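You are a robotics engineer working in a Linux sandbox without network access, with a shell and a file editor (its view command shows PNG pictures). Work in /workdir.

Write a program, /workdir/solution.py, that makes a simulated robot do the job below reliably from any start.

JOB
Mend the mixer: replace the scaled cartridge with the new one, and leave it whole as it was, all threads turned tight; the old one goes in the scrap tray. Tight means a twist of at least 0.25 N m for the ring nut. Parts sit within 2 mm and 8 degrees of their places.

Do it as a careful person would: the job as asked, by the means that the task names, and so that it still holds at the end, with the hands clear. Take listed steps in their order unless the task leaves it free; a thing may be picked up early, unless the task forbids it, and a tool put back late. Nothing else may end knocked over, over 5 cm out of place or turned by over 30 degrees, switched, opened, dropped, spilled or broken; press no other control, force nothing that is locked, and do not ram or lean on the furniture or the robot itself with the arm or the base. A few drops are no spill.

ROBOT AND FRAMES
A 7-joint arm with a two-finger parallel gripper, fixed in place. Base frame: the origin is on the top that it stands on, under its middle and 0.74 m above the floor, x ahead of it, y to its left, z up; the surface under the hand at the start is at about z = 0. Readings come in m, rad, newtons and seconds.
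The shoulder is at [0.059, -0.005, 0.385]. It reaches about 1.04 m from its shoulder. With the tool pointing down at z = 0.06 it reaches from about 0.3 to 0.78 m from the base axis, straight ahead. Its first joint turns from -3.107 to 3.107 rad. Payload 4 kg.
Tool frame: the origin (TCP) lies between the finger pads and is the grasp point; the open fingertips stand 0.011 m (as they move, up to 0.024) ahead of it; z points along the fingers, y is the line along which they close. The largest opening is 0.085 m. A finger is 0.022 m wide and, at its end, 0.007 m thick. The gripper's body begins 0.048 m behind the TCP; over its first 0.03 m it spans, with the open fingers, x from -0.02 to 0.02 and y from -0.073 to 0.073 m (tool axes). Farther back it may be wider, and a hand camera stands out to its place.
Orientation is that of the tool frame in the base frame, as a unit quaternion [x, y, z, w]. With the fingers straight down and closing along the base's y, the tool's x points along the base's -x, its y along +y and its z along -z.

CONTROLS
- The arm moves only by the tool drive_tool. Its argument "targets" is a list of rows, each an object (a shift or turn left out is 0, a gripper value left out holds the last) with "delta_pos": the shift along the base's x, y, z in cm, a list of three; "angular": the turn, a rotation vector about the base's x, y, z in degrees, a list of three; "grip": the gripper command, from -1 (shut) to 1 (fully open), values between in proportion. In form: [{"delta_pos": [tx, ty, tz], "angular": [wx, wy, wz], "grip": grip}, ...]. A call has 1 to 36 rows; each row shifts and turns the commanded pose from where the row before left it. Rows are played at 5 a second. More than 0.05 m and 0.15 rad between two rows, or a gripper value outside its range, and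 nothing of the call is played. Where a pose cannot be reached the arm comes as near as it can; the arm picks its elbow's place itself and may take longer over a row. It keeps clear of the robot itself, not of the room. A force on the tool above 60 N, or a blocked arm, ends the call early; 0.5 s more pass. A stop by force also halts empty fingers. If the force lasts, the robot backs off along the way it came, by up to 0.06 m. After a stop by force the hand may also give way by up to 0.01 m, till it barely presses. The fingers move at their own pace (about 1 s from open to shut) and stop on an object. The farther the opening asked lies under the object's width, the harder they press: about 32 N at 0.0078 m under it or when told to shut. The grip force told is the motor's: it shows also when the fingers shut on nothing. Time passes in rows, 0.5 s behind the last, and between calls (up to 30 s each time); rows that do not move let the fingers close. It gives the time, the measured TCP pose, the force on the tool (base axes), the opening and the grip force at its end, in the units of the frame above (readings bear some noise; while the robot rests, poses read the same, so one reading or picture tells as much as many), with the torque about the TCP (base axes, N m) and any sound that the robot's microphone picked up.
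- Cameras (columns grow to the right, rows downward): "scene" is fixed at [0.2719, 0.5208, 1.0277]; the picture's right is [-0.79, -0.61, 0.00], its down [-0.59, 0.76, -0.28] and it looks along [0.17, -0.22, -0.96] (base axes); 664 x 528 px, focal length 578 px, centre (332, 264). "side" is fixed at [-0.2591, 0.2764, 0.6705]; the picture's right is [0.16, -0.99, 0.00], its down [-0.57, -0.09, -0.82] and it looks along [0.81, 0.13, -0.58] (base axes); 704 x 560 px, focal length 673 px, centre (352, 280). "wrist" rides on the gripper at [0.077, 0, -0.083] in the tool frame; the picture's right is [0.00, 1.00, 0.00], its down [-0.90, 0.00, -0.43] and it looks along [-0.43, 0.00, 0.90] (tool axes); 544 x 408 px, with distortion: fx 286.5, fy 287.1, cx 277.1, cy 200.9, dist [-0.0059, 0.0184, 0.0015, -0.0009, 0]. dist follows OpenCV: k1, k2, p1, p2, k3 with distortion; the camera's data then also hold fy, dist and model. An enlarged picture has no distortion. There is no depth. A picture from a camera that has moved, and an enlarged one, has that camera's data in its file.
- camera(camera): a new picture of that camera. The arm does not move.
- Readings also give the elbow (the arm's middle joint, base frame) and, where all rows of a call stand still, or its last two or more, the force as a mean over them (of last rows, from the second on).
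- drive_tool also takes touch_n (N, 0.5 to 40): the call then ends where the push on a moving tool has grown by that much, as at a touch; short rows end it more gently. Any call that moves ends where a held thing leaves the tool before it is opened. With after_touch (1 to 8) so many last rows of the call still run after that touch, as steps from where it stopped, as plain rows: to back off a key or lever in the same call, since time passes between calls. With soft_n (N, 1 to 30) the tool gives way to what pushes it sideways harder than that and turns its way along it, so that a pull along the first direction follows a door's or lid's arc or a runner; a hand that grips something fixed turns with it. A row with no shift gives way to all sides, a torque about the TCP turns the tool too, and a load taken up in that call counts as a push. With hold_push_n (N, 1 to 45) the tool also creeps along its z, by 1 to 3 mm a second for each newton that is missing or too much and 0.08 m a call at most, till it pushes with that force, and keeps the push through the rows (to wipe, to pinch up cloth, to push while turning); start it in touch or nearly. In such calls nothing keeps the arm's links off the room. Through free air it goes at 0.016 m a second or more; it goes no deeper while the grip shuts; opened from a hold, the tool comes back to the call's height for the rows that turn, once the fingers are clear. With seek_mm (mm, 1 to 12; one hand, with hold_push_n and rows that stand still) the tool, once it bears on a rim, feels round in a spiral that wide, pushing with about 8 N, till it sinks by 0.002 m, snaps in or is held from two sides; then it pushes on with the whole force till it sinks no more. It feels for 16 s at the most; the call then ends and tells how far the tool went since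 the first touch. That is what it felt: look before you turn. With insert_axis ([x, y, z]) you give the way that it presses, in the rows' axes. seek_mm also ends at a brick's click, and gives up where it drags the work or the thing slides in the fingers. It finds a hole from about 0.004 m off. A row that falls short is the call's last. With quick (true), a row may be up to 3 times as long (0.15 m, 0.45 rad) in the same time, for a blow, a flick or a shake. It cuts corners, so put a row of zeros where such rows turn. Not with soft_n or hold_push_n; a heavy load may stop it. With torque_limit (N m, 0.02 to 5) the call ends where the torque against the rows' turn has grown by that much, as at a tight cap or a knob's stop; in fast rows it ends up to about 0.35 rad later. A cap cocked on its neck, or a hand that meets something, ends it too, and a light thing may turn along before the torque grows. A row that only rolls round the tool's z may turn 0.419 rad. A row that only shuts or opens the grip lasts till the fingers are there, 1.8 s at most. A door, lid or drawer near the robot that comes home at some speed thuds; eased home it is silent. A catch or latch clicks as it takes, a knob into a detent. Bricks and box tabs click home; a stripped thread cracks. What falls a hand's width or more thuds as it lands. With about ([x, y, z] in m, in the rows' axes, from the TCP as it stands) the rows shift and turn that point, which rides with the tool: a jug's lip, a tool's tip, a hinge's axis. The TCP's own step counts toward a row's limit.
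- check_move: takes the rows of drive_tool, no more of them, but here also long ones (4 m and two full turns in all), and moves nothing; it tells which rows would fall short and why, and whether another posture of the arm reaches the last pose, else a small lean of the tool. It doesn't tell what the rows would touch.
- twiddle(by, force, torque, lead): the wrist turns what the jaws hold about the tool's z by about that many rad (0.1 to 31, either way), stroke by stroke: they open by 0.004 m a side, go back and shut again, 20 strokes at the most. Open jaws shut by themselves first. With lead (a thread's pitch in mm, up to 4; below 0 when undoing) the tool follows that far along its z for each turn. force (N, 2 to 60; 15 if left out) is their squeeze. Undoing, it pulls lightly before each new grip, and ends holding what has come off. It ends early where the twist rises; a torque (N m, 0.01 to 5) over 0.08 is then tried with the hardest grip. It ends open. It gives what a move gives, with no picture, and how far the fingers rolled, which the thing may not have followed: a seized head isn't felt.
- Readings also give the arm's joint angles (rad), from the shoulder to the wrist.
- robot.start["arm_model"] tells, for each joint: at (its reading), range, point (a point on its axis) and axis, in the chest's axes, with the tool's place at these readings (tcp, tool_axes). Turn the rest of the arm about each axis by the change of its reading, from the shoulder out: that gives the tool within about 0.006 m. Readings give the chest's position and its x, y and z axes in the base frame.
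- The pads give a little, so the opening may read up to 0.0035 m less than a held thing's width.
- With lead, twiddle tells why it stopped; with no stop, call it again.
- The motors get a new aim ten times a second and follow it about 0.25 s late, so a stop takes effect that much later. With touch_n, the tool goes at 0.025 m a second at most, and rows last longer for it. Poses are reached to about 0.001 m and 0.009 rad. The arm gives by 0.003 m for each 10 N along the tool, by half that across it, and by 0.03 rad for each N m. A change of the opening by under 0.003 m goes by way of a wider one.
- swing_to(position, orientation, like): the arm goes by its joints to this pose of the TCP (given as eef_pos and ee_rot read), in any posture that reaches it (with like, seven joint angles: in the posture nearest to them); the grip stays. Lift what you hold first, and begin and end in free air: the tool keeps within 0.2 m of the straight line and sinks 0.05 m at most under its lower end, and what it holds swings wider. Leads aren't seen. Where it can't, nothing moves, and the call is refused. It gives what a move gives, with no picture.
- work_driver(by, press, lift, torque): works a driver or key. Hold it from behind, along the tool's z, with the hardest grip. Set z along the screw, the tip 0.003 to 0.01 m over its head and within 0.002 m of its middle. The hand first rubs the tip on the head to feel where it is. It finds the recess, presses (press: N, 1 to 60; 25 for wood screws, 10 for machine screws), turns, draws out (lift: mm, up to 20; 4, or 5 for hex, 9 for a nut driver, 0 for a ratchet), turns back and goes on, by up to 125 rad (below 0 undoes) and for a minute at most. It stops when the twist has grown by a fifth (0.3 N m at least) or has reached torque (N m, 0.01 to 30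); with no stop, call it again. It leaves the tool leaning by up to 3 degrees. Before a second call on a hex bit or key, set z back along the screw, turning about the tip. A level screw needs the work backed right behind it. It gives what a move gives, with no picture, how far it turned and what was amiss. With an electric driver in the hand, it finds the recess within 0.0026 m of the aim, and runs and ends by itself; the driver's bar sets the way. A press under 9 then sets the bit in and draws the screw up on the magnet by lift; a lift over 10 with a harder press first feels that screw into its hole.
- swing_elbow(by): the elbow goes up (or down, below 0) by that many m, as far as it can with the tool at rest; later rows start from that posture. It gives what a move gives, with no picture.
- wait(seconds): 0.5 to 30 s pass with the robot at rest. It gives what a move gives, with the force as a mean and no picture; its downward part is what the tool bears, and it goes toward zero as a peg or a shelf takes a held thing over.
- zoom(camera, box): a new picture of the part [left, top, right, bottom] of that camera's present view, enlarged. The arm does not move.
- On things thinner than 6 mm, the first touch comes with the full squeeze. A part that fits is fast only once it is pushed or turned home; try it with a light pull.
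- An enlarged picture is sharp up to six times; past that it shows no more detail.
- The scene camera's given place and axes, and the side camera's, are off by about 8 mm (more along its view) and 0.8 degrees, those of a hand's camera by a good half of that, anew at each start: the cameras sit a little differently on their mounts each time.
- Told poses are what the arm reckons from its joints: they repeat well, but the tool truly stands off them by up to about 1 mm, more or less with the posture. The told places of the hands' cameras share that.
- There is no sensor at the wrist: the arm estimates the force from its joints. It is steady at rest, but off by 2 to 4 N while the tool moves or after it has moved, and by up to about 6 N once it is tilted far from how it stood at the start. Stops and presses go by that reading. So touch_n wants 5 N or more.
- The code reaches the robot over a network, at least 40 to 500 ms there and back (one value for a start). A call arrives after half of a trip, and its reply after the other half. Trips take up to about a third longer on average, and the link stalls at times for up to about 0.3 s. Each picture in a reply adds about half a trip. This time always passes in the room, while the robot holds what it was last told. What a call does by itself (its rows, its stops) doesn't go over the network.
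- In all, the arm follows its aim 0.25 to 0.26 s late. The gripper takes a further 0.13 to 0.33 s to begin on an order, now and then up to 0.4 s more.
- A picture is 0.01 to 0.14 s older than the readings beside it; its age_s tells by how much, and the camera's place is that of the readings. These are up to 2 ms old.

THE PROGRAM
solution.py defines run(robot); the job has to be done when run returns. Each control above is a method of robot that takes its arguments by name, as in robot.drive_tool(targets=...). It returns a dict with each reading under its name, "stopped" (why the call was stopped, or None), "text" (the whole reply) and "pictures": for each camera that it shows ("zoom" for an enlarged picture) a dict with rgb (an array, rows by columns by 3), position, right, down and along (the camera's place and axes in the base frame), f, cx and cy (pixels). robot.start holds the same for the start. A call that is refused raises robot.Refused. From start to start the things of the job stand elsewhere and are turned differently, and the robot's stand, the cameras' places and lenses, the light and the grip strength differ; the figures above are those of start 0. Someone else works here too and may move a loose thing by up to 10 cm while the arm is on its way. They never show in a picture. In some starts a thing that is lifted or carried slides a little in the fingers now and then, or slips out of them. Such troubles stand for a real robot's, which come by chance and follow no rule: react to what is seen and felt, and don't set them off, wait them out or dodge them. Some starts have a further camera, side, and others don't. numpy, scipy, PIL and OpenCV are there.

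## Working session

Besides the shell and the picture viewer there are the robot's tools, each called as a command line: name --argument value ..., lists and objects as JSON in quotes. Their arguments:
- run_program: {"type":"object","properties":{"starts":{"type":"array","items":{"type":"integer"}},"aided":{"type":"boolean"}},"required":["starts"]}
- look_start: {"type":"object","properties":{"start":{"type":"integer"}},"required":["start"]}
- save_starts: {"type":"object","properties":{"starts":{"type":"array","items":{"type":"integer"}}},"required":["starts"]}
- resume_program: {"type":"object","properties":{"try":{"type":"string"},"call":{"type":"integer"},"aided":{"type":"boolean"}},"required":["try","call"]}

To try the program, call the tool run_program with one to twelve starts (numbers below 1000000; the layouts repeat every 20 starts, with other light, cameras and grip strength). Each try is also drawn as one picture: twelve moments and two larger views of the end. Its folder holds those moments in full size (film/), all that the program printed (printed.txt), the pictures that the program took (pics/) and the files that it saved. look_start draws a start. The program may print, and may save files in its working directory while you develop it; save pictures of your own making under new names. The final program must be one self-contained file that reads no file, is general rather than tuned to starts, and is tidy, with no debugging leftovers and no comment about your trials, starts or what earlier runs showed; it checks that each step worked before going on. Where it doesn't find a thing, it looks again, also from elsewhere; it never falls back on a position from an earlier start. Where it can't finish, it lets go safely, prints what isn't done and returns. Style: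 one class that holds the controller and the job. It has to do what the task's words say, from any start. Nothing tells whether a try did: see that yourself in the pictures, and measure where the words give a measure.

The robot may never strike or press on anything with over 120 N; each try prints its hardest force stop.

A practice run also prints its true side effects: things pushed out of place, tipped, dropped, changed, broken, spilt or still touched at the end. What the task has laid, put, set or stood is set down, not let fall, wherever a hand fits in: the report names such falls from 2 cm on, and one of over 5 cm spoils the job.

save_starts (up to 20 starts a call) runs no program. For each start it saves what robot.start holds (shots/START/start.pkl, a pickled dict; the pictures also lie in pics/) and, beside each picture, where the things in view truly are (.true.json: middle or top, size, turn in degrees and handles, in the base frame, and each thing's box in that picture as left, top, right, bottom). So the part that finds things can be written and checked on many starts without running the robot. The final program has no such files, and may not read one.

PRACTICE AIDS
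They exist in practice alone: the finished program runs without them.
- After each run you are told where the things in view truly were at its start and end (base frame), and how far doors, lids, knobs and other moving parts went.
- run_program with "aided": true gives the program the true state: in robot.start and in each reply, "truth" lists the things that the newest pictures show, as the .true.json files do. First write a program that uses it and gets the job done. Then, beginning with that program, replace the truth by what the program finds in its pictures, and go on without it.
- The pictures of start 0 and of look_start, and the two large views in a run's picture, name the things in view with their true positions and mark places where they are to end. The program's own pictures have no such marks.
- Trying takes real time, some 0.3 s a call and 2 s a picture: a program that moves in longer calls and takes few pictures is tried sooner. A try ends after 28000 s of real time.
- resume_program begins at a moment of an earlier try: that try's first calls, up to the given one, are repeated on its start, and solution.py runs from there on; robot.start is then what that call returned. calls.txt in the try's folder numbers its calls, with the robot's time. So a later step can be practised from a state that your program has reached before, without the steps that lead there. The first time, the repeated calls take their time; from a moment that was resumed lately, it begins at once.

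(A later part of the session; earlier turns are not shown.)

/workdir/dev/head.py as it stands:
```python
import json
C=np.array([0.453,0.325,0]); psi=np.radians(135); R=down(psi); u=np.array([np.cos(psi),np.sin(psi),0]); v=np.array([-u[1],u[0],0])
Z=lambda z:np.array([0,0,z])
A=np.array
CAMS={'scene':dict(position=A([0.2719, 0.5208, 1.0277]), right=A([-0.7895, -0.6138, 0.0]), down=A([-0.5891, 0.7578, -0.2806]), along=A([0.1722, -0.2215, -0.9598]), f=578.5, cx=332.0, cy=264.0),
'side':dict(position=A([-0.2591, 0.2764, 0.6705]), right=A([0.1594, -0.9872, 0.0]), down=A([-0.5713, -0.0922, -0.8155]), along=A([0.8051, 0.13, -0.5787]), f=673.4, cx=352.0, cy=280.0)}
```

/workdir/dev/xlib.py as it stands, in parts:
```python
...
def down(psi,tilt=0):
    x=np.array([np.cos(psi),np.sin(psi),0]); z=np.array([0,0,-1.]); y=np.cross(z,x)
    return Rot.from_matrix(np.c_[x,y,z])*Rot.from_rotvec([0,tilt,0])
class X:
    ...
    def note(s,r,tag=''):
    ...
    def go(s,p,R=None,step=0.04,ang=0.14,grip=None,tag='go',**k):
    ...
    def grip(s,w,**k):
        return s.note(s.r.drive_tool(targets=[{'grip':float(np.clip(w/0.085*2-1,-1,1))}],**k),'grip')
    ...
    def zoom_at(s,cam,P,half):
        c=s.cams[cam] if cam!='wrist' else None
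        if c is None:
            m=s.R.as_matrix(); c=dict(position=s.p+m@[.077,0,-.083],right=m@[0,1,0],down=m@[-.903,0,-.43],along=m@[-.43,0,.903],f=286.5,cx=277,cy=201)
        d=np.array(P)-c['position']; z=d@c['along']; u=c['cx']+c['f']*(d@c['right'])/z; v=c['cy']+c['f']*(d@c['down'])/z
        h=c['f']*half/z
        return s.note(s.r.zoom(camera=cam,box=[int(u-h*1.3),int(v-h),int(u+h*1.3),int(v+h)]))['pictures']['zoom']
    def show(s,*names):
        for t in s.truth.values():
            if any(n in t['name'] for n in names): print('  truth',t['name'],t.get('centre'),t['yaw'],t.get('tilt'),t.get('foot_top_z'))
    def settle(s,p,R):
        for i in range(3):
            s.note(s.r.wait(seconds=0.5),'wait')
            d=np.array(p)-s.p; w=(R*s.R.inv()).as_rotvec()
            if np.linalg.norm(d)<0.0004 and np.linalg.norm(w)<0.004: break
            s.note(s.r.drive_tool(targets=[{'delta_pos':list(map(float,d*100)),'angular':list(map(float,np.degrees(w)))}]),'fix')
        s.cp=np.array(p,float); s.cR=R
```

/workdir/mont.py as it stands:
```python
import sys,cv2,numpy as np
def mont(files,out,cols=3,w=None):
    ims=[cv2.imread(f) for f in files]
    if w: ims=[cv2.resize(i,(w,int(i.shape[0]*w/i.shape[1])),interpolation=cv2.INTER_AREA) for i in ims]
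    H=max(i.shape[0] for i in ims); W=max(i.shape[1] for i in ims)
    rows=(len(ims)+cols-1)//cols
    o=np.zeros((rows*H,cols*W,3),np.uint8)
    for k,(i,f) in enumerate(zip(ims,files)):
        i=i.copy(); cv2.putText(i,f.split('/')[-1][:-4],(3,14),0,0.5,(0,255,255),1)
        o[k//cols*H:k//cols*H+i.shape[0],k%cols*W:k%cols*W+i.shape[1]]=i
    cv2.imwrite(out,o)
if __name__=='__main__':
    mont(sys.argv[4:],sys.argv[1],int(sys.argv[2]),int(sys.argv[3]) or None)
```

resume_program --try "007_start0" --call 99 --aided true

```text
start 0: the program ran to its end; ended at 333 s after 49 calls; force stops 0; side effects: mixer nut is still touched; picture: runs/009_start0/film.png
truly, at the start (base frame, m): new cartridge middle [0.242, 0.16, 0.04], turned 112.0 degrees; tap lever middle [0.429, 0.349, 0.146], turned -135.0 degrees; dome cover middle [0.453, 0.325, 0.114], turned -135.0 degrees; mixer scrap top [0.615, 0.544, 0.004], turned -135.0 degrees; leaflet middle [0.651, 0.121, 0.133], turned -132.0 degrees
truly, at the end (base frame, m): new cartridge middle [0.453, 0.325, 0.115], turned -134.0 degrees; tap lever middle [0.261, 0.349, 0.016], turned -135.0 degrees; ring nut middle [0.453, 0.325, 0.112], turned -96.0 degrees; dome cover middle [0.432, 0.489, 0.016], turned -135.0 degrees; scaled cartridge middle [0.553, 0.424, 0.04], turned -135.0 degrees; mixer scrap top [0.615, 0.544, 0.004], turned -135.0 degrees; leaflet middle [0.651, 0.121, 0.133], turned -132.0 degrees; scrap tray middle [0.615, 0.544, 0.018], turned -135.0 degrees
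106 0.0237] psi=135.0 lean=0.1 F=[-0.6, 0.0, 1.1] T=[0.0, -0.18, 0.13] w=0.0728 ff=0.1 j7=1.107 stop=
wait t=309.9 p=[0.3546 0.5101 0.0239] psi=135.0 lean=0.1 F=[-1.1, -0.9, 0.9] T=[0.22, -0.18, 0.13] w=0.0728 ff=0.0 j7=1.105 stop=
fix t=310.7 p=[0.3544 0.5099 0.0237] psi=135.0 lean=0.1 F=[-0.7, -0.8, 0.9] T=[0.21, -0.11, 0.12] w=0.0728 ff=0.0 j7=1.105 stop=
wait t=311.8 p=[0.3544 0.51   0.0237] psi=135.0 lean=0.1 F=[-0.7, -0.9, 0.9] T=[0.23, -0.09, 0.13] w=0.0728 ff=0.0 j7=1.105 stop=
fix t=312.6 p=[0.3544 0.5099 0.0237] psi=135.0 lean=0.1 F=[-0.5, -0.9, 1.2] T=[0.23, -0.04, 0.09] w=0.0728 ff=0.0 j7=1.105 stop=
wait t=313.7 p=[0.3544 0.5099 0.0237] psi=135.0 lean=0.1 F=[-0.5, -0.9, 1.0] T=[0.24, -0.02, 0.07] w=0.0728 ff=0.0 j7=1.105 stop=
fix t=314.6 p=[0.3531 0.5104 0.0247] psi=135.0 lean=0.1 F=[0.3, -0.1, 1.4] T=[0.12, 0.1, 0.0] w=0.0728 ff=0.2 j7=1.103 stop=
grip t=316.5 p=[0.3533 0.5105 0.0247] psi=135.0 lean=0.3 F=[-1.2, 0.8, 1.5] T=[0.04, -0.08, -0.1] w=0.0469 ff=31.0 j7=1.096 stop=
go t=318.3 p=[0.3537 0.5104 0.2115] psi=135.0 lean=0.3 F=[0.4, 0.1, 0.8] T=[0.1, 0.09, -0.07] w=0.0469 ff=31.0 j7=1.138 stop=
go t=320.1 p=[0.4522 0.3258 0.2107] psi=164.9 lean=0.4 F=[0.1, 1.1, 1.8] T=[0.03, 0.1, 0.07] w=0.0465 ff=30.8 j7=1.901 stop=
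go t=320.9 p=[0.4525 0.326  0.181 ] psi=164.7 lean=0.3 F=[-1.2, 0.1, 2.0] T=[0.0, -0.1, -0.06] w=0.0465 ff=30.8 j7=1.876 stop=
wait t=322.0 p=[0.4523 0.3257 0.181 ] psi=164.8 lean=0.3 F=[-1.2, 0.2, 1.7] T=[0.06, -0.2, -0.06] w=0.0465 ff=30.5 j7=1.876 stop=
fix t=322.9 p=[0.4529 0.325  0.1796] psi=165.3 lean=0.2 F=[-1.0, 0.2, 1.4] T=[0.06, -0.14, 0.04] w=0.0465 ff=30.5 j7=1.876 stop=
wait t=324.0 p=[0.453  0.325  0.1799] psi=165.3 lean=0.2 F=[-1.2, 0.4, 1.5] T=[0.01, -0.19, 0.03] w=0.0465 ff=30.3 j7=1.878 stop=
fix t=324.8 p=[0.453  0.325  0.1796] psi=164.8 lean=0.1 F=[-0.8, 0.2, 1.4] T=[-0.02, -0.13, 0.06] w=0.0465 ff=30.7 j7=1.869 stop=
wait t=325.9 p=[0.453  0.325  0.1797] psi=164.8 lean=0.1 F=[-1.0, 0.3, 1.2] T=[0.0, -0.15, 0.04] w=0.0465 ff=30.5 j7=1.869 stop=
  truth ring nut [0.454, 0.325, 0.164] -98.0 0 [0.155, 0.173]
go t=332.5 p=[0.4517 0.3251 0.128 ] psi=164.8 lean=0.1 F=[-1.6, 2.7, 3.0] T=[-0.09, 0.08, 0.17] w=0.0458 ff=29.5 j7=1.833 stop=stopped in row 29: the force on the tool changed by as much as was asked; the commanded pose now lies on the row's line, as far along as the tool got
  truth new cartridge [0.453, 0.325, 0.115] -134.0 0 [0.075, 0.154]
  truth ring nut [0.453, 0.325, 0.112] -96.0 0 [0.103, 0.121]
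```

```bash
cd /workdir; grep -v '^wait\|^fix' runs/009_start0/printed.txt | cut -c1-125 | head -32; python3 mont.py pics/m.png 3 500 $(ls runs/009_start0/pics/*zoom.png | tail -n 5); tail -3 runs/009_start0/calls.txt
```

```text
start t=260.3 p=[0.4527 0.3242 0.239 ] psi=135.0 lean=0.2 F=[0.4, 0.9, 0.7] T=[-0.05, 0.07, 0.0] w=0.0088 ff=32.1 j7=0.78 sto
elbow t=263.8 p=[0.4523 0.3247 0.2391] psi=135.0 lean=0.2 F=[0.2, 1.4, 1.5] T=[-0.06, -0.06, 0.0] w=0.0088 ff=31.4 j7=1.545 s
   > out of reach, approached as far as the arm can: row 1
[0.56, 0.646, -0.208, 1.525, 0.148, 0.983, 1.545] [0.2771, 0.129, 0.7221]
go t=268.4 p=[0.5526 0.4235 0.2402] psi=135.0 lean=0.2 F=[-1.1, 1.7, 0.9] T=[-0.19, -0.22, 0.03] w=0.0088 ff=31.9 j7=1.567 st
go t=269.8 p=[0.5528 0.4241 0.1007] psi=135.0 lean=0.2 F=[0.3, 0.9, 1.2] T=[-0.04, 0.06, 0.09] w=0.0088 ff=31.4 j7=1.543 stop
go t=272.8 p=[0.5524 0.4241 0.0817] psi=135.0 lean=0.2 F=[0.0, 1.1, 3.0] T=[-0.07, 0.06, 0.09] w=0.0088 ff=31.8 j7=1.541 stop
grip t=274.4 p=[0.5523 0.4241 0.0817] psi=135.0 lean=0.1 F=[0.1, 1.1, 2.3] T=[-0.03, -0.01, 0.1] w=0.0399 ff=0.0 j7=1.541 sto
go t=276.2 p=[0.5517 0.4239 0.2504] psi=135.0 lean=0.2 F=[-0.2, 0.6, 2.6] T=[0.06, -0.05, -0.02] w=0.0399 ff=0.1 j7=1.559 sto
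[[ 0.8956  0.3746 -0.24  ]
 [ 0.3618 -0.9272 -0.097 ]
 [-0.2588 -0.     -0.9659]]
go t=279.8 p=[0.2413 0.1601 0.2497] psi=21.8 lean=15.0 F=[-0.1, 2.5, 1.9] T=[-0.25, 0.05, 0.17] w=0.0399 ff=0.1 j7=-0.11 stop
[0.81, 0.278, 0.22, 2.171, -0.145, 0.962, -0.11]
go t=281.4 p=[0.2417 0.1595 0.1203] psi=22.0 lean=15.2 F=[-0.9, -0.3, 0.9] T=[0.07, -0.04, 0.1] w=0.0399 ff=0.0 j7=0.035 stop
[0.717, 0.628, 0.119, 2.286, -0.278, 0.506, 0.035]
go t=282.4 p=[0.2411 0.1596 0.0838] psi=22.1 lean=15.3 F=[-0.4, -0.3, 2.2] T=[0.05, -0.02, 0.12] w=0.0399 ff=0.3 j7=0.065 sto
[0.682, 0.742, 0.072, 2.292, -0.311, 0.387, 0.065]
grip t=289.7 p=[0.242  0.16   0.0844] psi=22.0 lean=15.2 F=[-1.0, 0.4, 2.2] T=[-0.11, -0.06, 0.13] w=0.0088 ff=31.4 j7=0.065 
go t=291.1 p=[0.2419 0.1602 0.2204] psi=22.1 lean=15.1 F=[-1.0, 0.6, 0.9] T=[-0.06, -0.12, -0.07] w=0.0088 ff=31.5 j7=-0.065 
go t=294.7 p=[0.4537 0.3258 0.2202] psi=135.1 lean=15.0 F=[-1.1, -0.8, 0.9] T=[0.13, -0.04, 0.01] w=0.0088 ff=32.5 j7=1.23 st
[0.759, 0.681, -0.14, 1.564, 0.429, 0.967, 1.23]
go t=295.6 p=[0.453  0.3249 0.1998] psi=134.9 lean=15.1 F=[-1.7, 0.7, 3.1] T=[0.04, -0.06, 0.19] w=0.0088 ff=31.9 j7=1.206 st
  truth new cartridge [0.454, 0.325, 0.156] -135.0 1 [0.116, 0.196]
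  truth scaled cartridge [0.553, 0.424, 0.04] -135.0 0 [0.0, 0.079]
go t=302.7 p=[0.4532 0.3257 0.1592] psi=134.9 lean=15.0 F=[-0.3, 1.1, 2.4] T=[0.02, 0.13, 0.01] w=0.0088 ff=31.7 j7=1.164 sto
  truth new cartridge [0.453, 0.326, 0.115] -135.0 0 [0.075, 0.154]
grip t=304.3 p=[0.4538 0.3248 0.1594] psi=134.9 lean=15.0 F=[-0.4, 1.3, 1.7] T=[0.03, 0.03, 0.02] w=0.0399 ff=0.1 j7=1.166 st
go t=305.3 p=[0.4528 0.3252 0.2099] psi=134.8 lean=15.0 F=[0.8, 1.1, 1.0] T=[-0.07, 0.13, 0.02] w=0.0399 ff=0.1 j7=1.211 stop
go t=307.1 p=[0.3539 0.5105 0.2096] psi=135.0 lean=0.3 F=[1.1, 1.1, 0.4] T=[-0.02, 0.16, -0.05] w=0.0728 ff=0.0 j7=1.14 stop=
go t=308.7 p=[0.3549 0.5106 0.0237] psi=135.0 lean=0.1 F=[-0.6, 0.0, 1.1] T=[0.0, -0.18, 0.13] w=0.0728 ff=0.1 j7=1.107 stop=
grip t=316.5 p=[0.3533 0.5105 0.0247] psi=135.0 lean=0.3 F=[-1.2, 0.8, 1.5] T=[0.04, -0.08, -0.1] w=0.0469 ff=31.0 j7=1.096 s
146 326.0 s zoom
147 332.5 s drive_tool
148 332.6 s zoom
```

View /workdir/pics/m.png

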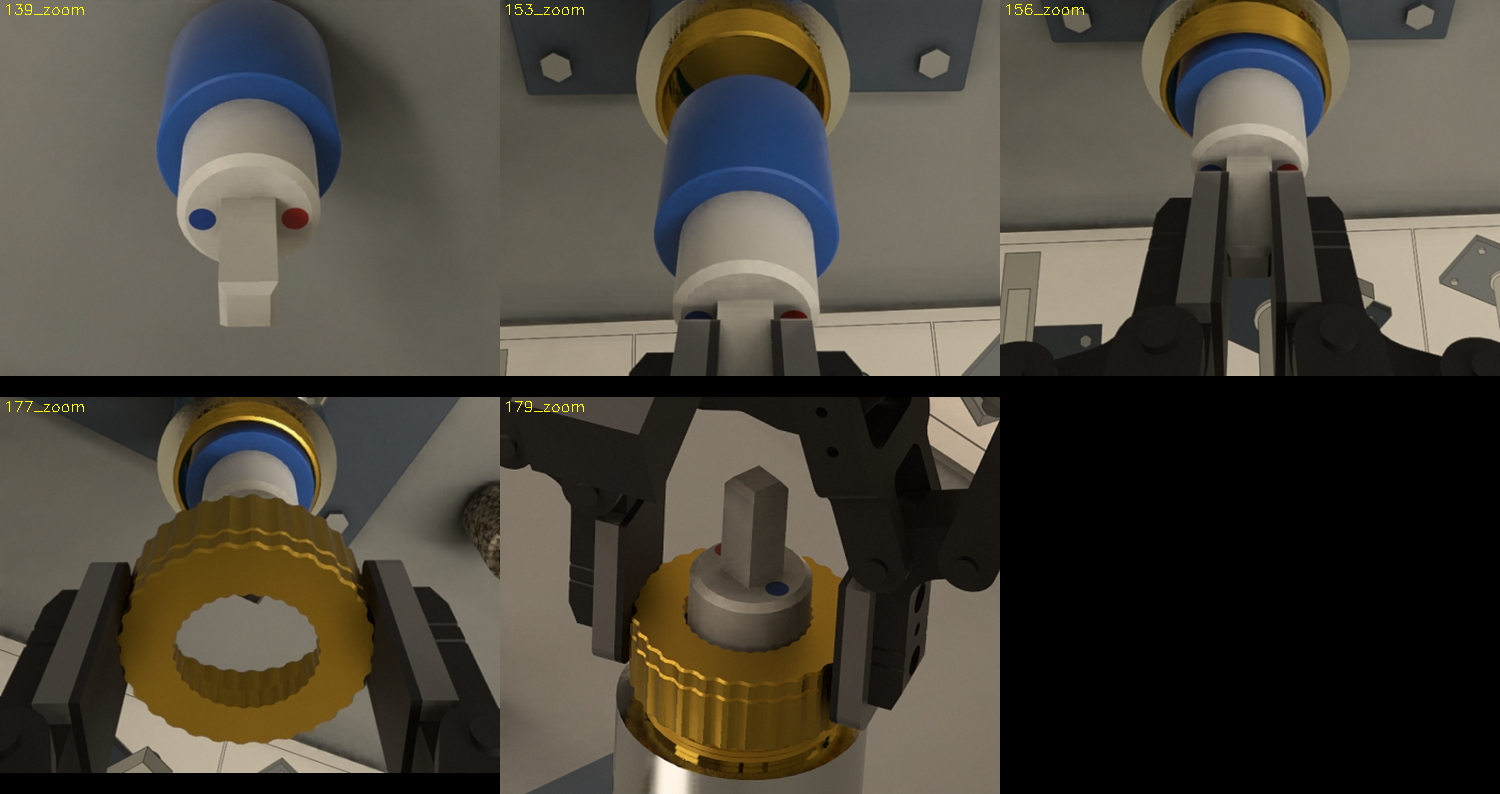

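```bash
cd /workdir; cat > dev/e7.py <<'EOF'
def run(robot):
    x=X(robot); x.cams=CAMS
    a=psi+np.radians(30); z=.1275
    x.go(C+Z(z),down(a))
    def turn(deg,dz,rate,**k):
        n=int(np.ceil(abs(deg)/rate))
        r=x.note(robot.drive_tool(targets=[{'delta_pos':[0,0,dz*100/n],'angular':[0,0,deg/n]}]*n,**k),'turn')
        return r
    for i in range(8):
        r=turn(-180,-.00075,12,torque_limit=0.45)
        x.zoom_at('side',C+Z(.12),.04); x.show('ring')
        if r['stopped']: break
        x.grip(.06)
        turn(180,0,24)
        x.grip(0)
    x.note(robot.wait(seconds=.5))
    for i in range(6):
        r=turn(-4,0,2)
        x.zoom_at('side',C+Z(.12),.04); x.show('ring')
EOF
cat dev/xlib.py dev/head.py dev/e7.py > solution.py
```

```text
(no output)
```

resume_program --try "009_start0" --call 147 --aided true

```text
start 0: the program ran to its end; ended at 409 s after 46 calls; force stops 0; side effects: mixer nut is still touched; picture: runs/010_start0/film.png
truly, at the start (base frame, m): new cartridge middle [0.242, 0.16, 0.04], turned 112.0 degrees; tap lever middle [0.429, 0.349, 0.146], turned -135.0 degrees; dome cover middle [0.453, 0.325, 0.114], turned -135.0 degrees; mixer scrap top [0.615, 0.544, 0.004], turned -135.0 degrees; leaflet middle [0.651, 0.121, 0.133], turned -132.0 degrees
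truly, at the end (base frame, m): new cartridge middle [0.453, 0.326, 0.114], turned -135.0 degrees; tap lever middle [0.261, 0.349, 0.016], turned -135.0 degrees; ring nut middle [0.453, 0.325, 0.108], turned -120.0 degrees; dome cover middle [0.432, 0.489, 0.016], turned -135.0 degrees; scaled cartridge middle [0.553, 0.424, 0.04], turned -135.0 degrees; mixer scrap top [0.615, 0.544, 0.004], turned -135.0 degrees; leaflet middle [0.651, 0.121, 0.133], turned -132.0 degrees; scrap tray middle [0.615, 0.544, 0.018], turned -135.0 degrees
 psi=-15.7 lean=0.7 F=[0.3, 0.5, 1.6] T=[0.05, 0.01, 0.03] w=0.0605 ff=0.0 j7=-1.52 stop=
turn t=385.6 p=[0.454  0.3253 0.1195] psi=165.1 lean=0.5 F=[1.0, -0.3, 1.8] T=[0.1, 0.17, 0.05] w=0.0605 ff=0.0 j7=1.304 stop=
grip t=387.5 p=[0.454  0.3246 0.1205] psi=165.1 lean=0.3 F=[1.7, -1.6, 5.7] T=[-0.02, 0.42, -0.06] w=0.0458 ff=31.0 j7=1.304 stop=
turn t=391.1 p=[0.4516 0.3251 0.1196] psi=-14.9 lean=0.6 F=[-6.1, -0.9, 6.4] T=[0.3, -0.03, 0.03] w=0.0458 ff=31.4 j7=-1.447 stop=
  truth ring nut [0.453, 0.325, 0.108] -95.0 0 [0.099, 0.116]
grip t=392.9 p=[0.4516 0.3251 0.1195] psi=-15.3 lean=0.6 F=[-1.3, 0.8, 1.7] T=[0.02, -0.27, -0.1] w=0.0605 ff=0.1 j7=-1.452 stop=
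turn t=396.6 p=[0.4542 0.3247 0.118 ] psi=164.8 lean=0.6 F=[-0.7, 1.3, 2.1] T=[-0.09, -0.07, 0.02] w=0.0605 ff=0.2 j7=1.318 stop=
grip t=398.5 p=[0.454  0.3245 0.1196] psi=164.9 lean=0.3 F=[-0.4, 1.7, 4.4] T=[-0.39, -0.1, -0.13] w=0.0458 ff=31.4 j7=1.33 stop=
turn t=399.8 p=[0.4536 0.3241 0.1196] psi=142.8 lean=0.2 F=[0.9, 2.3, 0.1] T=[-0.34, 0.2, -0.62] w=0.0458 ff=30.9 j7=0.965 stop=stopped in row 3: the torque grew by the amount asked; the commanded pose is now the measured one
  truth ring nut [0.453, 0.325, 0.108] -117.0 0 [0.099, 0.116]
 t=401.1 p=[0.4537 0.324  0.1195] psi=143.2 lean=0.2 F=[-0.2, -1.1, 2.5] T=[0.38, 0.03, -0.08] w=0.0458 ff=30.8 j7=0.97 stop=
turn t=402.1 p=[0.4531 0.3243 0.1196] psi=140.8 lean=0.2 F=[0.8, 2.7, 0.9] T=[-0.31, 0.19, 0.54] w=0.0458 ff=31.0 j7=0.934 stop=
  truth ring nut [0.453, 0.325, 0.108] -117.0 0 [0.099, 0.116]
turn t=403.3 p=[0.4531 0.3242 0.1195] psi=137.4 lean=0.1 F=[-0.2, 3.4, 1.9] T=[-0.24, 0.2, 0.87] w=0.0458 ff=31.5 j7=0.876 stop=
  truth ring nut [0.453, 0.325, 0.108] -119.0 0 [0.099, 0.116]
turn t=404.7 p=[0.454  0.3234 0.1197] psi=132.8 lean=0.3 F=[-0.2, 0.5, 0.9] T=[-0.15, -0.02, 0.68] w=0.0465 ff=31.5 j7=0.803 stop=
  truth ring nut [0.453, 0.325, 0.108] -119.0 0 [0.099, 0.116]
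turn t=405.9 p=[0.4531 0.3245 0.1196] psi=128.8 lean=0.4 F=[0.0, 1.2, 1.3] T=[0.07, 0.04, 0.48] w=0.0469 ff=31.9 j7=0.726 stop=
  truth ring nut [0.453, 0.325, 0.108] -120.0 0 [0.099, 0.116]
turn t=407.3 p=[0.4538 0.3232 0.1198] psi=124.2 lean=0.3 F=[0.8, 0.2, 0.9] T=[-0.18, 0.21, 0.3] w=0.0469 ff=32.1 j7=0.656 stop=
  truth ring nut [0.453, 0.325, 0.108] -120.0 0 [0.099, 0.116]
turn t=408.5 p=[0.453  0.3244 0.1195] psi=120.3 lean=0.3 F=[-2.0, -0.5, 1.5] T=[-0.13, 0.01, 0.22] w=0.0465 ff=32.0 j7=0.592 stop=
  truth ring nut [0.453, 0.325, 0.108] -120.0 0 [0.099, 0.116]
```

```bash
cd /workdir; grep -v '^wait\|^fix\|^grip' runs/010_start0/printed.txt | cut -c1-145 | head -22; tail -3 runs/010_start0/calls.txt
```

```text
start t=332.2 p=[0.4519 0.3248 0.1314] psi=165.1 lean=0.3 F=[0.3, 1.7, 2.8] T=[-0.07, 0.09, 0.13] w=0.0465 ff=30.7 j7=1.843 stop=stopped in row 2
go t=333.0 p=[0.4519 0.3249 0.1314] psi=164.9 lean=0.1 F=[-3.8, -0.3, 10.9] T=[0.0, 0.18, 0.04] w=0.0465 ff=30.7 j7=1.838 stop=
turn t=336.6 p=[0.4529 0.3249 0.1301] psi=-15.1 lean=0.5 F=[-5.8, -1.3, 10.6] T=[0.22, 0.04, 0.16] w=0.0458 ff=30.2 j7=-0.572 stop=
  truth ring nut [0.453, 0.325, 0.111] 84.0 0 [0.103, 0.12]
turn t=341.5 p=[0.4543 0.3246 0.1262] psi=165.3 lean=0.4 F=[-0.3, 1.8, 1.3] T=[-0.19, -0.05, 0.02] w=0.0605 ff=0.0 j7=1.484 stop=
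turn t=347.0 p=[0.451  0.3254 0.1251] psi=-15.2 lean=0.5 F=[-4.0, -1.1, 6.0] T=[0.24, 0.44, 0.01] w=0.0458 ff=31.1 j7=-1.07 stop=
  truth ring nut [0.453, 0.325, 0.111] -95.0 0 [0.102, 0.119]
turn t=352.1 p=[0.4547 0.3251 0.1247] psi=164.9 lean=0.3 F=[0.1, 1.1, 1.3] T=[-0.19, 0.12, 0.11] w=0.0605 ff=0.1 j7=1.332 stop=
turn t=357.8 p=[0.4514 0.3252 0.1234] psi=-15.3 lean=0.6 F=[-5.5, -0.2, 4.1] T=[-0.05, -0.29, 0.17] w=0.0458 ff=31.6 j7=-1.459 stop=
  truth ring nut [0.453, 0.325, 0.11] 84.0 0 [0.101, 0.119]
turn t=363.5 p=[0.4542 0.3249 0.1228] psi=164.8 lean=0.3 F=[-0.4, 0.7, 1.6] T=[0.02, -0.09, 0.07] w=0.0605 ff=0.2 j7=1.321 stop=
turn t=368.8 p=[0.4512 0.3255 0.122 ] psi=-15.4 lean=0.7 F=[-3.5, -1.6, 5.2] T=[0.12, 0.4, -0.01] w=0.0458 ff=31.2 j7=-1.487 stop=
  truth ring nut [0.453, 0.325, 0.109] -96.0 0 [0.1, 0.118]
turn t=374.3 p=[0.4542 0.3243 0.121 ] psi=164.9 lean=0.3 F=[-0.5, 0.8, 1.6] T=[0.04, -0.02, 0.05] w=0.0605 ff=0.0 j7=1.316 stop=
turn t=379.9 p=[0.4511 0.3252 0.1204] psi=-15.5 lean=0.7 F=[-5.3, -1.3, 5.4] T=[0.04, 0.2, 0.0] w=0.0458 ff=31.1 j7=-1.52 stop=
  truth ring nut [0.453, 0.325, 0.108] 84.0 0 [0.1, 0.117]
turn t=385.6 p=[0.454  0.3253 0.1195] psi=165.1 lean=0.5 F=[1.0, -0.3, 1.8] T=[0.1, 0.17, 0.05] w=0.0605 ff=0.0 j7=1.304 stop=
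turn t=391.1 p=[0.4516 0.3251 0.1196] psi=-14.9 lean=0.6 F=[-6.1, -0.9, 6.4] T=[0.3, -0.03, 0.03] w=0.0458 ff=31.4 j7=-1.447 stop=
  truth ring nut [0.453, 0.325, 0.108] -95.0 0 [0.099, 0.116]
turn t=396.6 p=[0.4542 0.3247 0.118 ] psi=164.8 lean=0.6 F=[-0.7, 1.3, 2.1] T=[-0.09, -0.07, 0.02] w=0.0605 ff=0.2 j7=1.318 stop=
turn t=399.8 p=[0.4536 0.3241 0.1196] psi=142.8 lean=0.2 F=[0.9, 2.3, 0.1] T=[-0.34, 0.2, -0.62] w=0.0458 ff=30.9 j7=0.965 stop=stopped in row 3:
  truth ring nut [0.453, 0.325, 0.108] -117.0 0 [0.099, 0.116]
191 407.4 s zoom
192 408.5 s drive_tool
193 408.6 s zoom
```

```bash
cd /workdir; cat > dev/e8.py <<'EOF'
def run(robot):
    x=X(robot); x.cams=CAMS
    x.grip(.07)
    x.go(C+Z(.21),R)
    for name,P,zg,zs in (('dome',A([.4322,.4885,0]),.024,.122),('lever',A([.2843,.3257,0]),.024,.154)):
        x.go(P+Z(.21),R,grip=.8)
        x.go(P+Z(zg),R)
        x.settle(P+Z(zg),R)
        x.grip(0)
        x.go(P+Z(.21),R)
        x.go(C+Z(.21),R)
        x.go(C+Z(.185),R)
        x.settle(C+Z(.185),R)
        x.zoom_at('wrist',C+Z(.175),.045); x.show(name)
        x.go(C+Z(zs-.01),step=.002,touch_n=6)
        x.zoom_at('side',C+Z(.12),.04); x.show(name)
        x.go(x.cp-Z(.008),step=.001,touch_n=20)
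        x.zoom_at('side',C+Z(.12),.04); x.show(name)
        x.go(x.cp+Z(.001),step=.001)
        x.grip(.08)
        x.go(C+Z(.21),R)
        x.zoom_at('side',C+Z(.12),.04); x.show(name)
EOF
cat dev/xlib.py dev/head.py dev/e8.py > solution.py
```

```text
(no output)
```

resume_program --try "010_start0" --call 186 --aided true

```text
start 0: the program ran to its end; ended at 475 s after 56 calls; force stops 0; side effects: none; picture: runs/011_start0/film.png
truly, at the start (base frame, m): new cartridge middle [0.242, 0.16, 0.04], turned 112.0 degrees; tap lever middle [0.429, 0.349, 0.146], turned -135.0 degrees; dome cover middle [0.453, 0.325, 0.114], turned -135.0 degrees; mixer scrap top [0.615, 0.544, 0.004], turned -135.0 degrees; leaflet middle [0.651, 0.121, 0.133], turned -132.0 degrees
truly, at the end (base frame, m): new cartridge middle [0.453, 0.325, 0.114], turned -135.0 degrees; tap lever middle [0.43, 0.349, 0.146], turned -135.0 degrees; ring nut middle [0.453, 0.325, 0.108], turned -123.0 degrees; dome cover middle [0.453, 0.325, 0.114], turned -135.0 degrees; scaled cartridge middle [0.553, 0.424, 0.04], turned -135.0 degrees; mixer scrap top [0.615, 0.544, 0.004], turned -135.0 degrees; leaflet middle [0.651, 0.121, 0.133], turned -132.0 degrees; scrap tray middle [0.615, 0.544, 0.018], turned -135.0 degrees
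-0.04, 0.0] w=0.0763 ff=0.0 j7=0.147 stop=
fix t=452.0 p=[0.284  0.3258 0.0242] psi=135.5 lean=0.4 F=[-0.4, 1.6, 1.8] T=[-0.01, -0.05, 0.05] w=0.0763 ff=0.0 j7=0.159 stop=
grip t=454.1 p=[0.2839 0.3258 0.0241] psi=135.5 lean=0.4 F=[-0.2, 1.6, 2.2] T=[-0.09, -0.05, 0.02] w=0.0469 ff=31.5 j7=0.161 stop=
go t=455.9 p=[0.2835 0.3253 0.2101] psi=135.5 lean=0.4 F=[0.0, 2.0, -0.4] T=[-0.18, 0.05, 0.04] w=0.0469 ff=31.2 j7=0.482 stop=
go t=458.3 p=[0.4524 0.3257 0.21  ] psi=135.5 lean=0.4 F=[-1.0, 1.0, -0.8] T=[-0.2, -0.17, 0.02] w=0.0469 ff=31.4 j7=0.925 stop=
go t=459.2 p=[0.4517 0.3263 0.1853] psi=135.5 lean=0.4 F=[0.6, 1.9, 0.8] T=[-0.24, 0.19, -0.02] w=0.0469 ff=31.7 j7=0.904 stop=
wait t=460.4 p=[0.4518 0.3262 0.1854] psi=135.5 lean=0.4 F=[0.6, 2.0, 0.7] T=[-0.24, 0.14, -0.02] w=0.0469 ff=31.7 j7=0.904 stop=
fix t=461.2 p=[0.4529 0.3245 0.1849] psi=135.0 lean=0.3 F=[0.2, 2.7, 0.5] T=[-0.34, 0.1, -0.01] w=0.0469 ff=31.9 j7=0.894 stop=
wait t=462.3 p=[0.4528 0.3246 0.1849] psi=135.0 lean=0.2 F=[0.3, 2.7, 0.5] T=[-0.33, 0.1, -0.03] w=0.0469 ff=31.2 j7=0.894 stop=
fix t=463.1 p=[0.4528 0.3246 0.1849] psi=135.0 lean=0.2 F=[0.4, 2.7, 0.5] T=[-0.33, 0.13, -0.04] w=0.0469 ff=31.8 j7=0.894 stop=
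wait t=464.2 p=[0.4528 0.3246 0.1849] psi=135.0 lean=0.2 F=[0.4, 2.7, 0.8] T=[-0.32, 0.13, 0.01] w=0.0469 ff=31.4 j7=0.894 stop=
fix t=465.2 p=[0.4541 0.3255 0.1853] psi=135.0 lean=0.3 F=[0.7, 1.5, 0.7] T=[-0.15, 0.1, -0.03] w=0.0469 ff=31.4 j7=0.902 stop=
  truth tap lever [0.431, 0.349, 0.177] -136.0 0 [0.161, 0.192]
go t=467.4 p=[0.4528 0.326  0.1759] psi=135.1 lean=0.5 F=[-1.9, 0.6, 1.1] T=[0.07, 0.01, 0.13] w=0.0469 ff=30.8 j7=0.895 stop=stopped in row 7: the force on the tool changed by as much as was asked; the commanded pose now lies on the row's line, as far along as the tool got
  truth tap lever [0.43, 0.349, 0.167] -136.0 0 [0.152, 0.183]
go t=470.0 p=[0.4529 0.3258 0.1703] psi=135.1 lean=0.5 F=[-4.0, 2.0, 2.7] T=[0.07, -0.1, 0.1] w=0.0469 ff=30.7 j7=0.892 stop=
  truth tap lever [0.43, 0.349, 0.162] -136.0 0 [0.146, 0.177]
go t=471.2 p=[0.4529 0.3257 0.1701] psi=135.1 lean=0.5 F=[-3.6, 2.5, 1.5] T=[0.04, -0.08, 0.06] w=0.0469 ff=31.2 j7=0.892 stop=
grip t=472.8 p=[0.4537 0.3258 0.1694] psi=135.1 lean=0.1 F=[-1.6, 0.9, 2.6] T=[0.02, -0.34, -0.01] w=0.0801 ff=0.0 j7=0.887 stop=
go t=474.6 p=[0.4544 0.3249 0.2095] psi=135.0 lean=0.1 F=[-0.6, 1.9, 1.7] T=[-0.04, 0.02, -0.02] w=0.0801 ff=0.0 j7=0.93 stop=
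  truth tap lever [0.43, 0.349, 0.146] -135.0 2 [0.129, 0.163]
```

```bash
cd /workdir; grep -v '^wait\|^fix\|^grip' runs/011_start0/printed.txt | cut -c1-135 | head -18; python3 mont.py pics/m.png 4 450 $(ls runs/011_start0/pics/*zoom.png | tail -n 8)
```

```text
start t=404.1 p=[0.4528 0.3243 0.1198] psi=131.9 lean=0.4 F=[-0.6, 3.1, 0.4] T=[0.23, -0.11, 0.59] w=0.0465 ff=31.8 j7=0.778 stop=
go t=406.9 p=[0.454  0.3242 0.2104] psi=133.6 lean=0.4 F=[1.4, 1.3, 0.1] T=[-0.12, 0.22, 0.07] w=0.0703 ff=0.3 j7=0.88 stop=
go t=408.6 p=[0.4323 0.4881 0.2098] psi=133.7 lean=0.3 F=[-0.1, 1.3, 1.1] T=[-0.17, 0.01, 0.14] w=0.0763 ff=0.1 j7=0.881 stop=
go t=410.3 p=[0.4324 0.4884 0.0239] psi=133.7 lean=0.2 F=[-0.1, 0.9, 2.2] T=[-0.09, 0.09, -0.01] w=0.0763 ff=0.1 j7=0.799 stop=
go t=419.8 p=[0.4316 0.4883 0.2103] psi=135.0 lean=0.3 F=[-0.1, 1.0, 1.8] T=[-0.11, 0.04, -0.04] w=0.0525 ff=31.4 j7=0.904 stop=
go t=421.5 p=[0.453  0.3243 0.21  ] psi=135.0 lean=0.1 F=[0.0, 2.9, 3.7] T=[-0.34, -0.02, 0.02] w=0.0525 ff=31.3 j7=0.908 stop=
go t=422.3 p=[0.4524 0.325  0.1845] psi=135.1 lean=0.2 F=[-0.2, 0.3, 2.4] T=[-0.02, -0.07, -0.01] w=0.0525 ff=31.7 j7=0.885 stop=
  truth dome cover [0.453, 0.325, 0.177] -135.0 0 [0.161, 0.193]
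go t=435.7 p=[0.4529 0.3249 0.1223] psi=135.0 lean=0.3 F=[-0.7, 0.4, 1.8] T=[0.08, -0.1, -0.06] w=0.0525 ff=31.6 j7=0.834 stop=stopped 
   > heard: snap
  truth dome cover [0.453, 0.325, 0.114] -135.0 0 [0.098, 0.13]
go t=438.3 p=[0.4529 0.325  0.1223] psi=135.0 lean=0.3 F=[-3.5, -3.0, 15.8] T=[-0.01, 0.04, -0.06] w=0.0525 ff=31.7 j7=0.834 stop=
  truth dome cover [0.453, 0.325, 0.114] -135.0 0 [0.098, 0.13]
go t=439.5 p=[0.4529 0.325  0.1223] psi=135.0 lean=0.3 F=[-3.6, -3.2, 16.1] T=[0.03, 0.02, -0.07] w=0.0525 ff=31.5 j7=0.833 stop=
go t=442.6 p=[0.453  0.3246 0.2105] psi=135.1 lean=0.2 F=[-1.3, 1.7, 0.8] T=[-0.11, -0.08, -0.02] w=0.0805 ff=0.0 j7=0.911 stop=
  truth dome cover [0.453, 0.325, 0.114] -135.0 0 [0.098, 0.13]
go t=444.4 p=[0.2841 0.3253 0.2101] psi=135.0 lean=0.4 F=[0.9, 1.1, 1.5] T=[0.02, 0.23, -0.04] w=0.0763 ff=0.0 j7=0.466 stop=
go t=446.2 p=[0.2841 0.3257 0.0244] psi=135.0 lean=0.1 F=[0.2, 1.0, 2.3] T=[0.02, 0.02, 0.11] w=0.0763 ff=0.0 j7=0.15 stop=
```

View /workdir/pics/m.png

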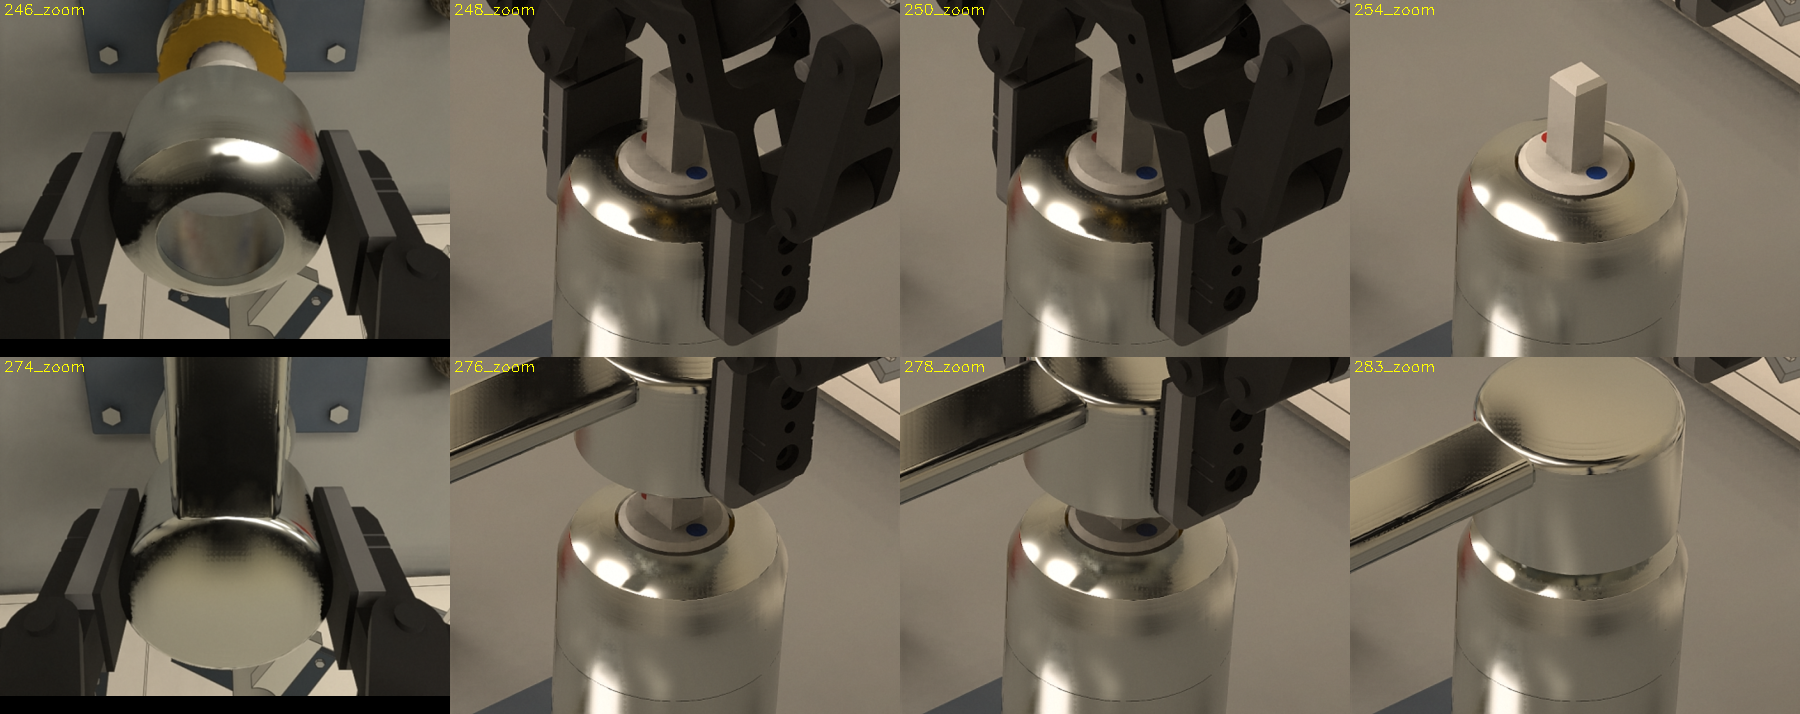

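```bash
cd /workdir
python3 - <<'EOF'
import pickle,json,cv2,numpy as np
ims=[]
for s in [0,2,5,7,8,9,12,14,17,18]:
    d=pickle.load(open(f'shots/{s}/start.pkl','rb')); p=d['pictures']['scene']
    t={x['name']:x for x in json.load(open(f'shots/{s}/pics/000_scene.true.json'))['things']}
    C=np.array(t['dome cover']['centre']); a=np.radians(t['dome cover']['yaw']-90); u=np.array([np.cos(a),np.sin(a),0]); v=np.array([-u[1],u[0],0]); C[2]=0
    U,V=np.meshgrid(np.arange(-.4,.6,.0025),np.arange(-.55,.55,.0025),indexing='ij')
    P=C+U[...,None]*u+V[...,None]*v; D=P-p['position']; z=D@p['along']
    im=cv2.remap(p['rgb'][:,:,::-1].copy(),(p['cx']+p['f']*(D@p['right'])/z).astype('f'),(p['cy']+p['f']*(D@p['down'])/z).astype('f'),1)
    for k in range(0,400,40): cv2.line(im,(0,k),(8,k),(0,255,255))
    S=np.array([.06,0,0])-C; c=(int((S@v+.55)/.0025),int((S@u+.4)/.0025))
    for r in (.38,.68): cv2.circle(im,c,int(r/.0025),(0,255,0))
    cv2.circle(im,c,3,(0,0,255),-1)
    cv2.putText(im,str(s),(15,25),0,0.8,(0,255,255),2); ims.append(im)
cv2.imwrite('pics/m.png',np.vstack([np.hstack(ims[:5]),np.hstack(ims[5:])]))
EOF
```

```text
(no output)
```

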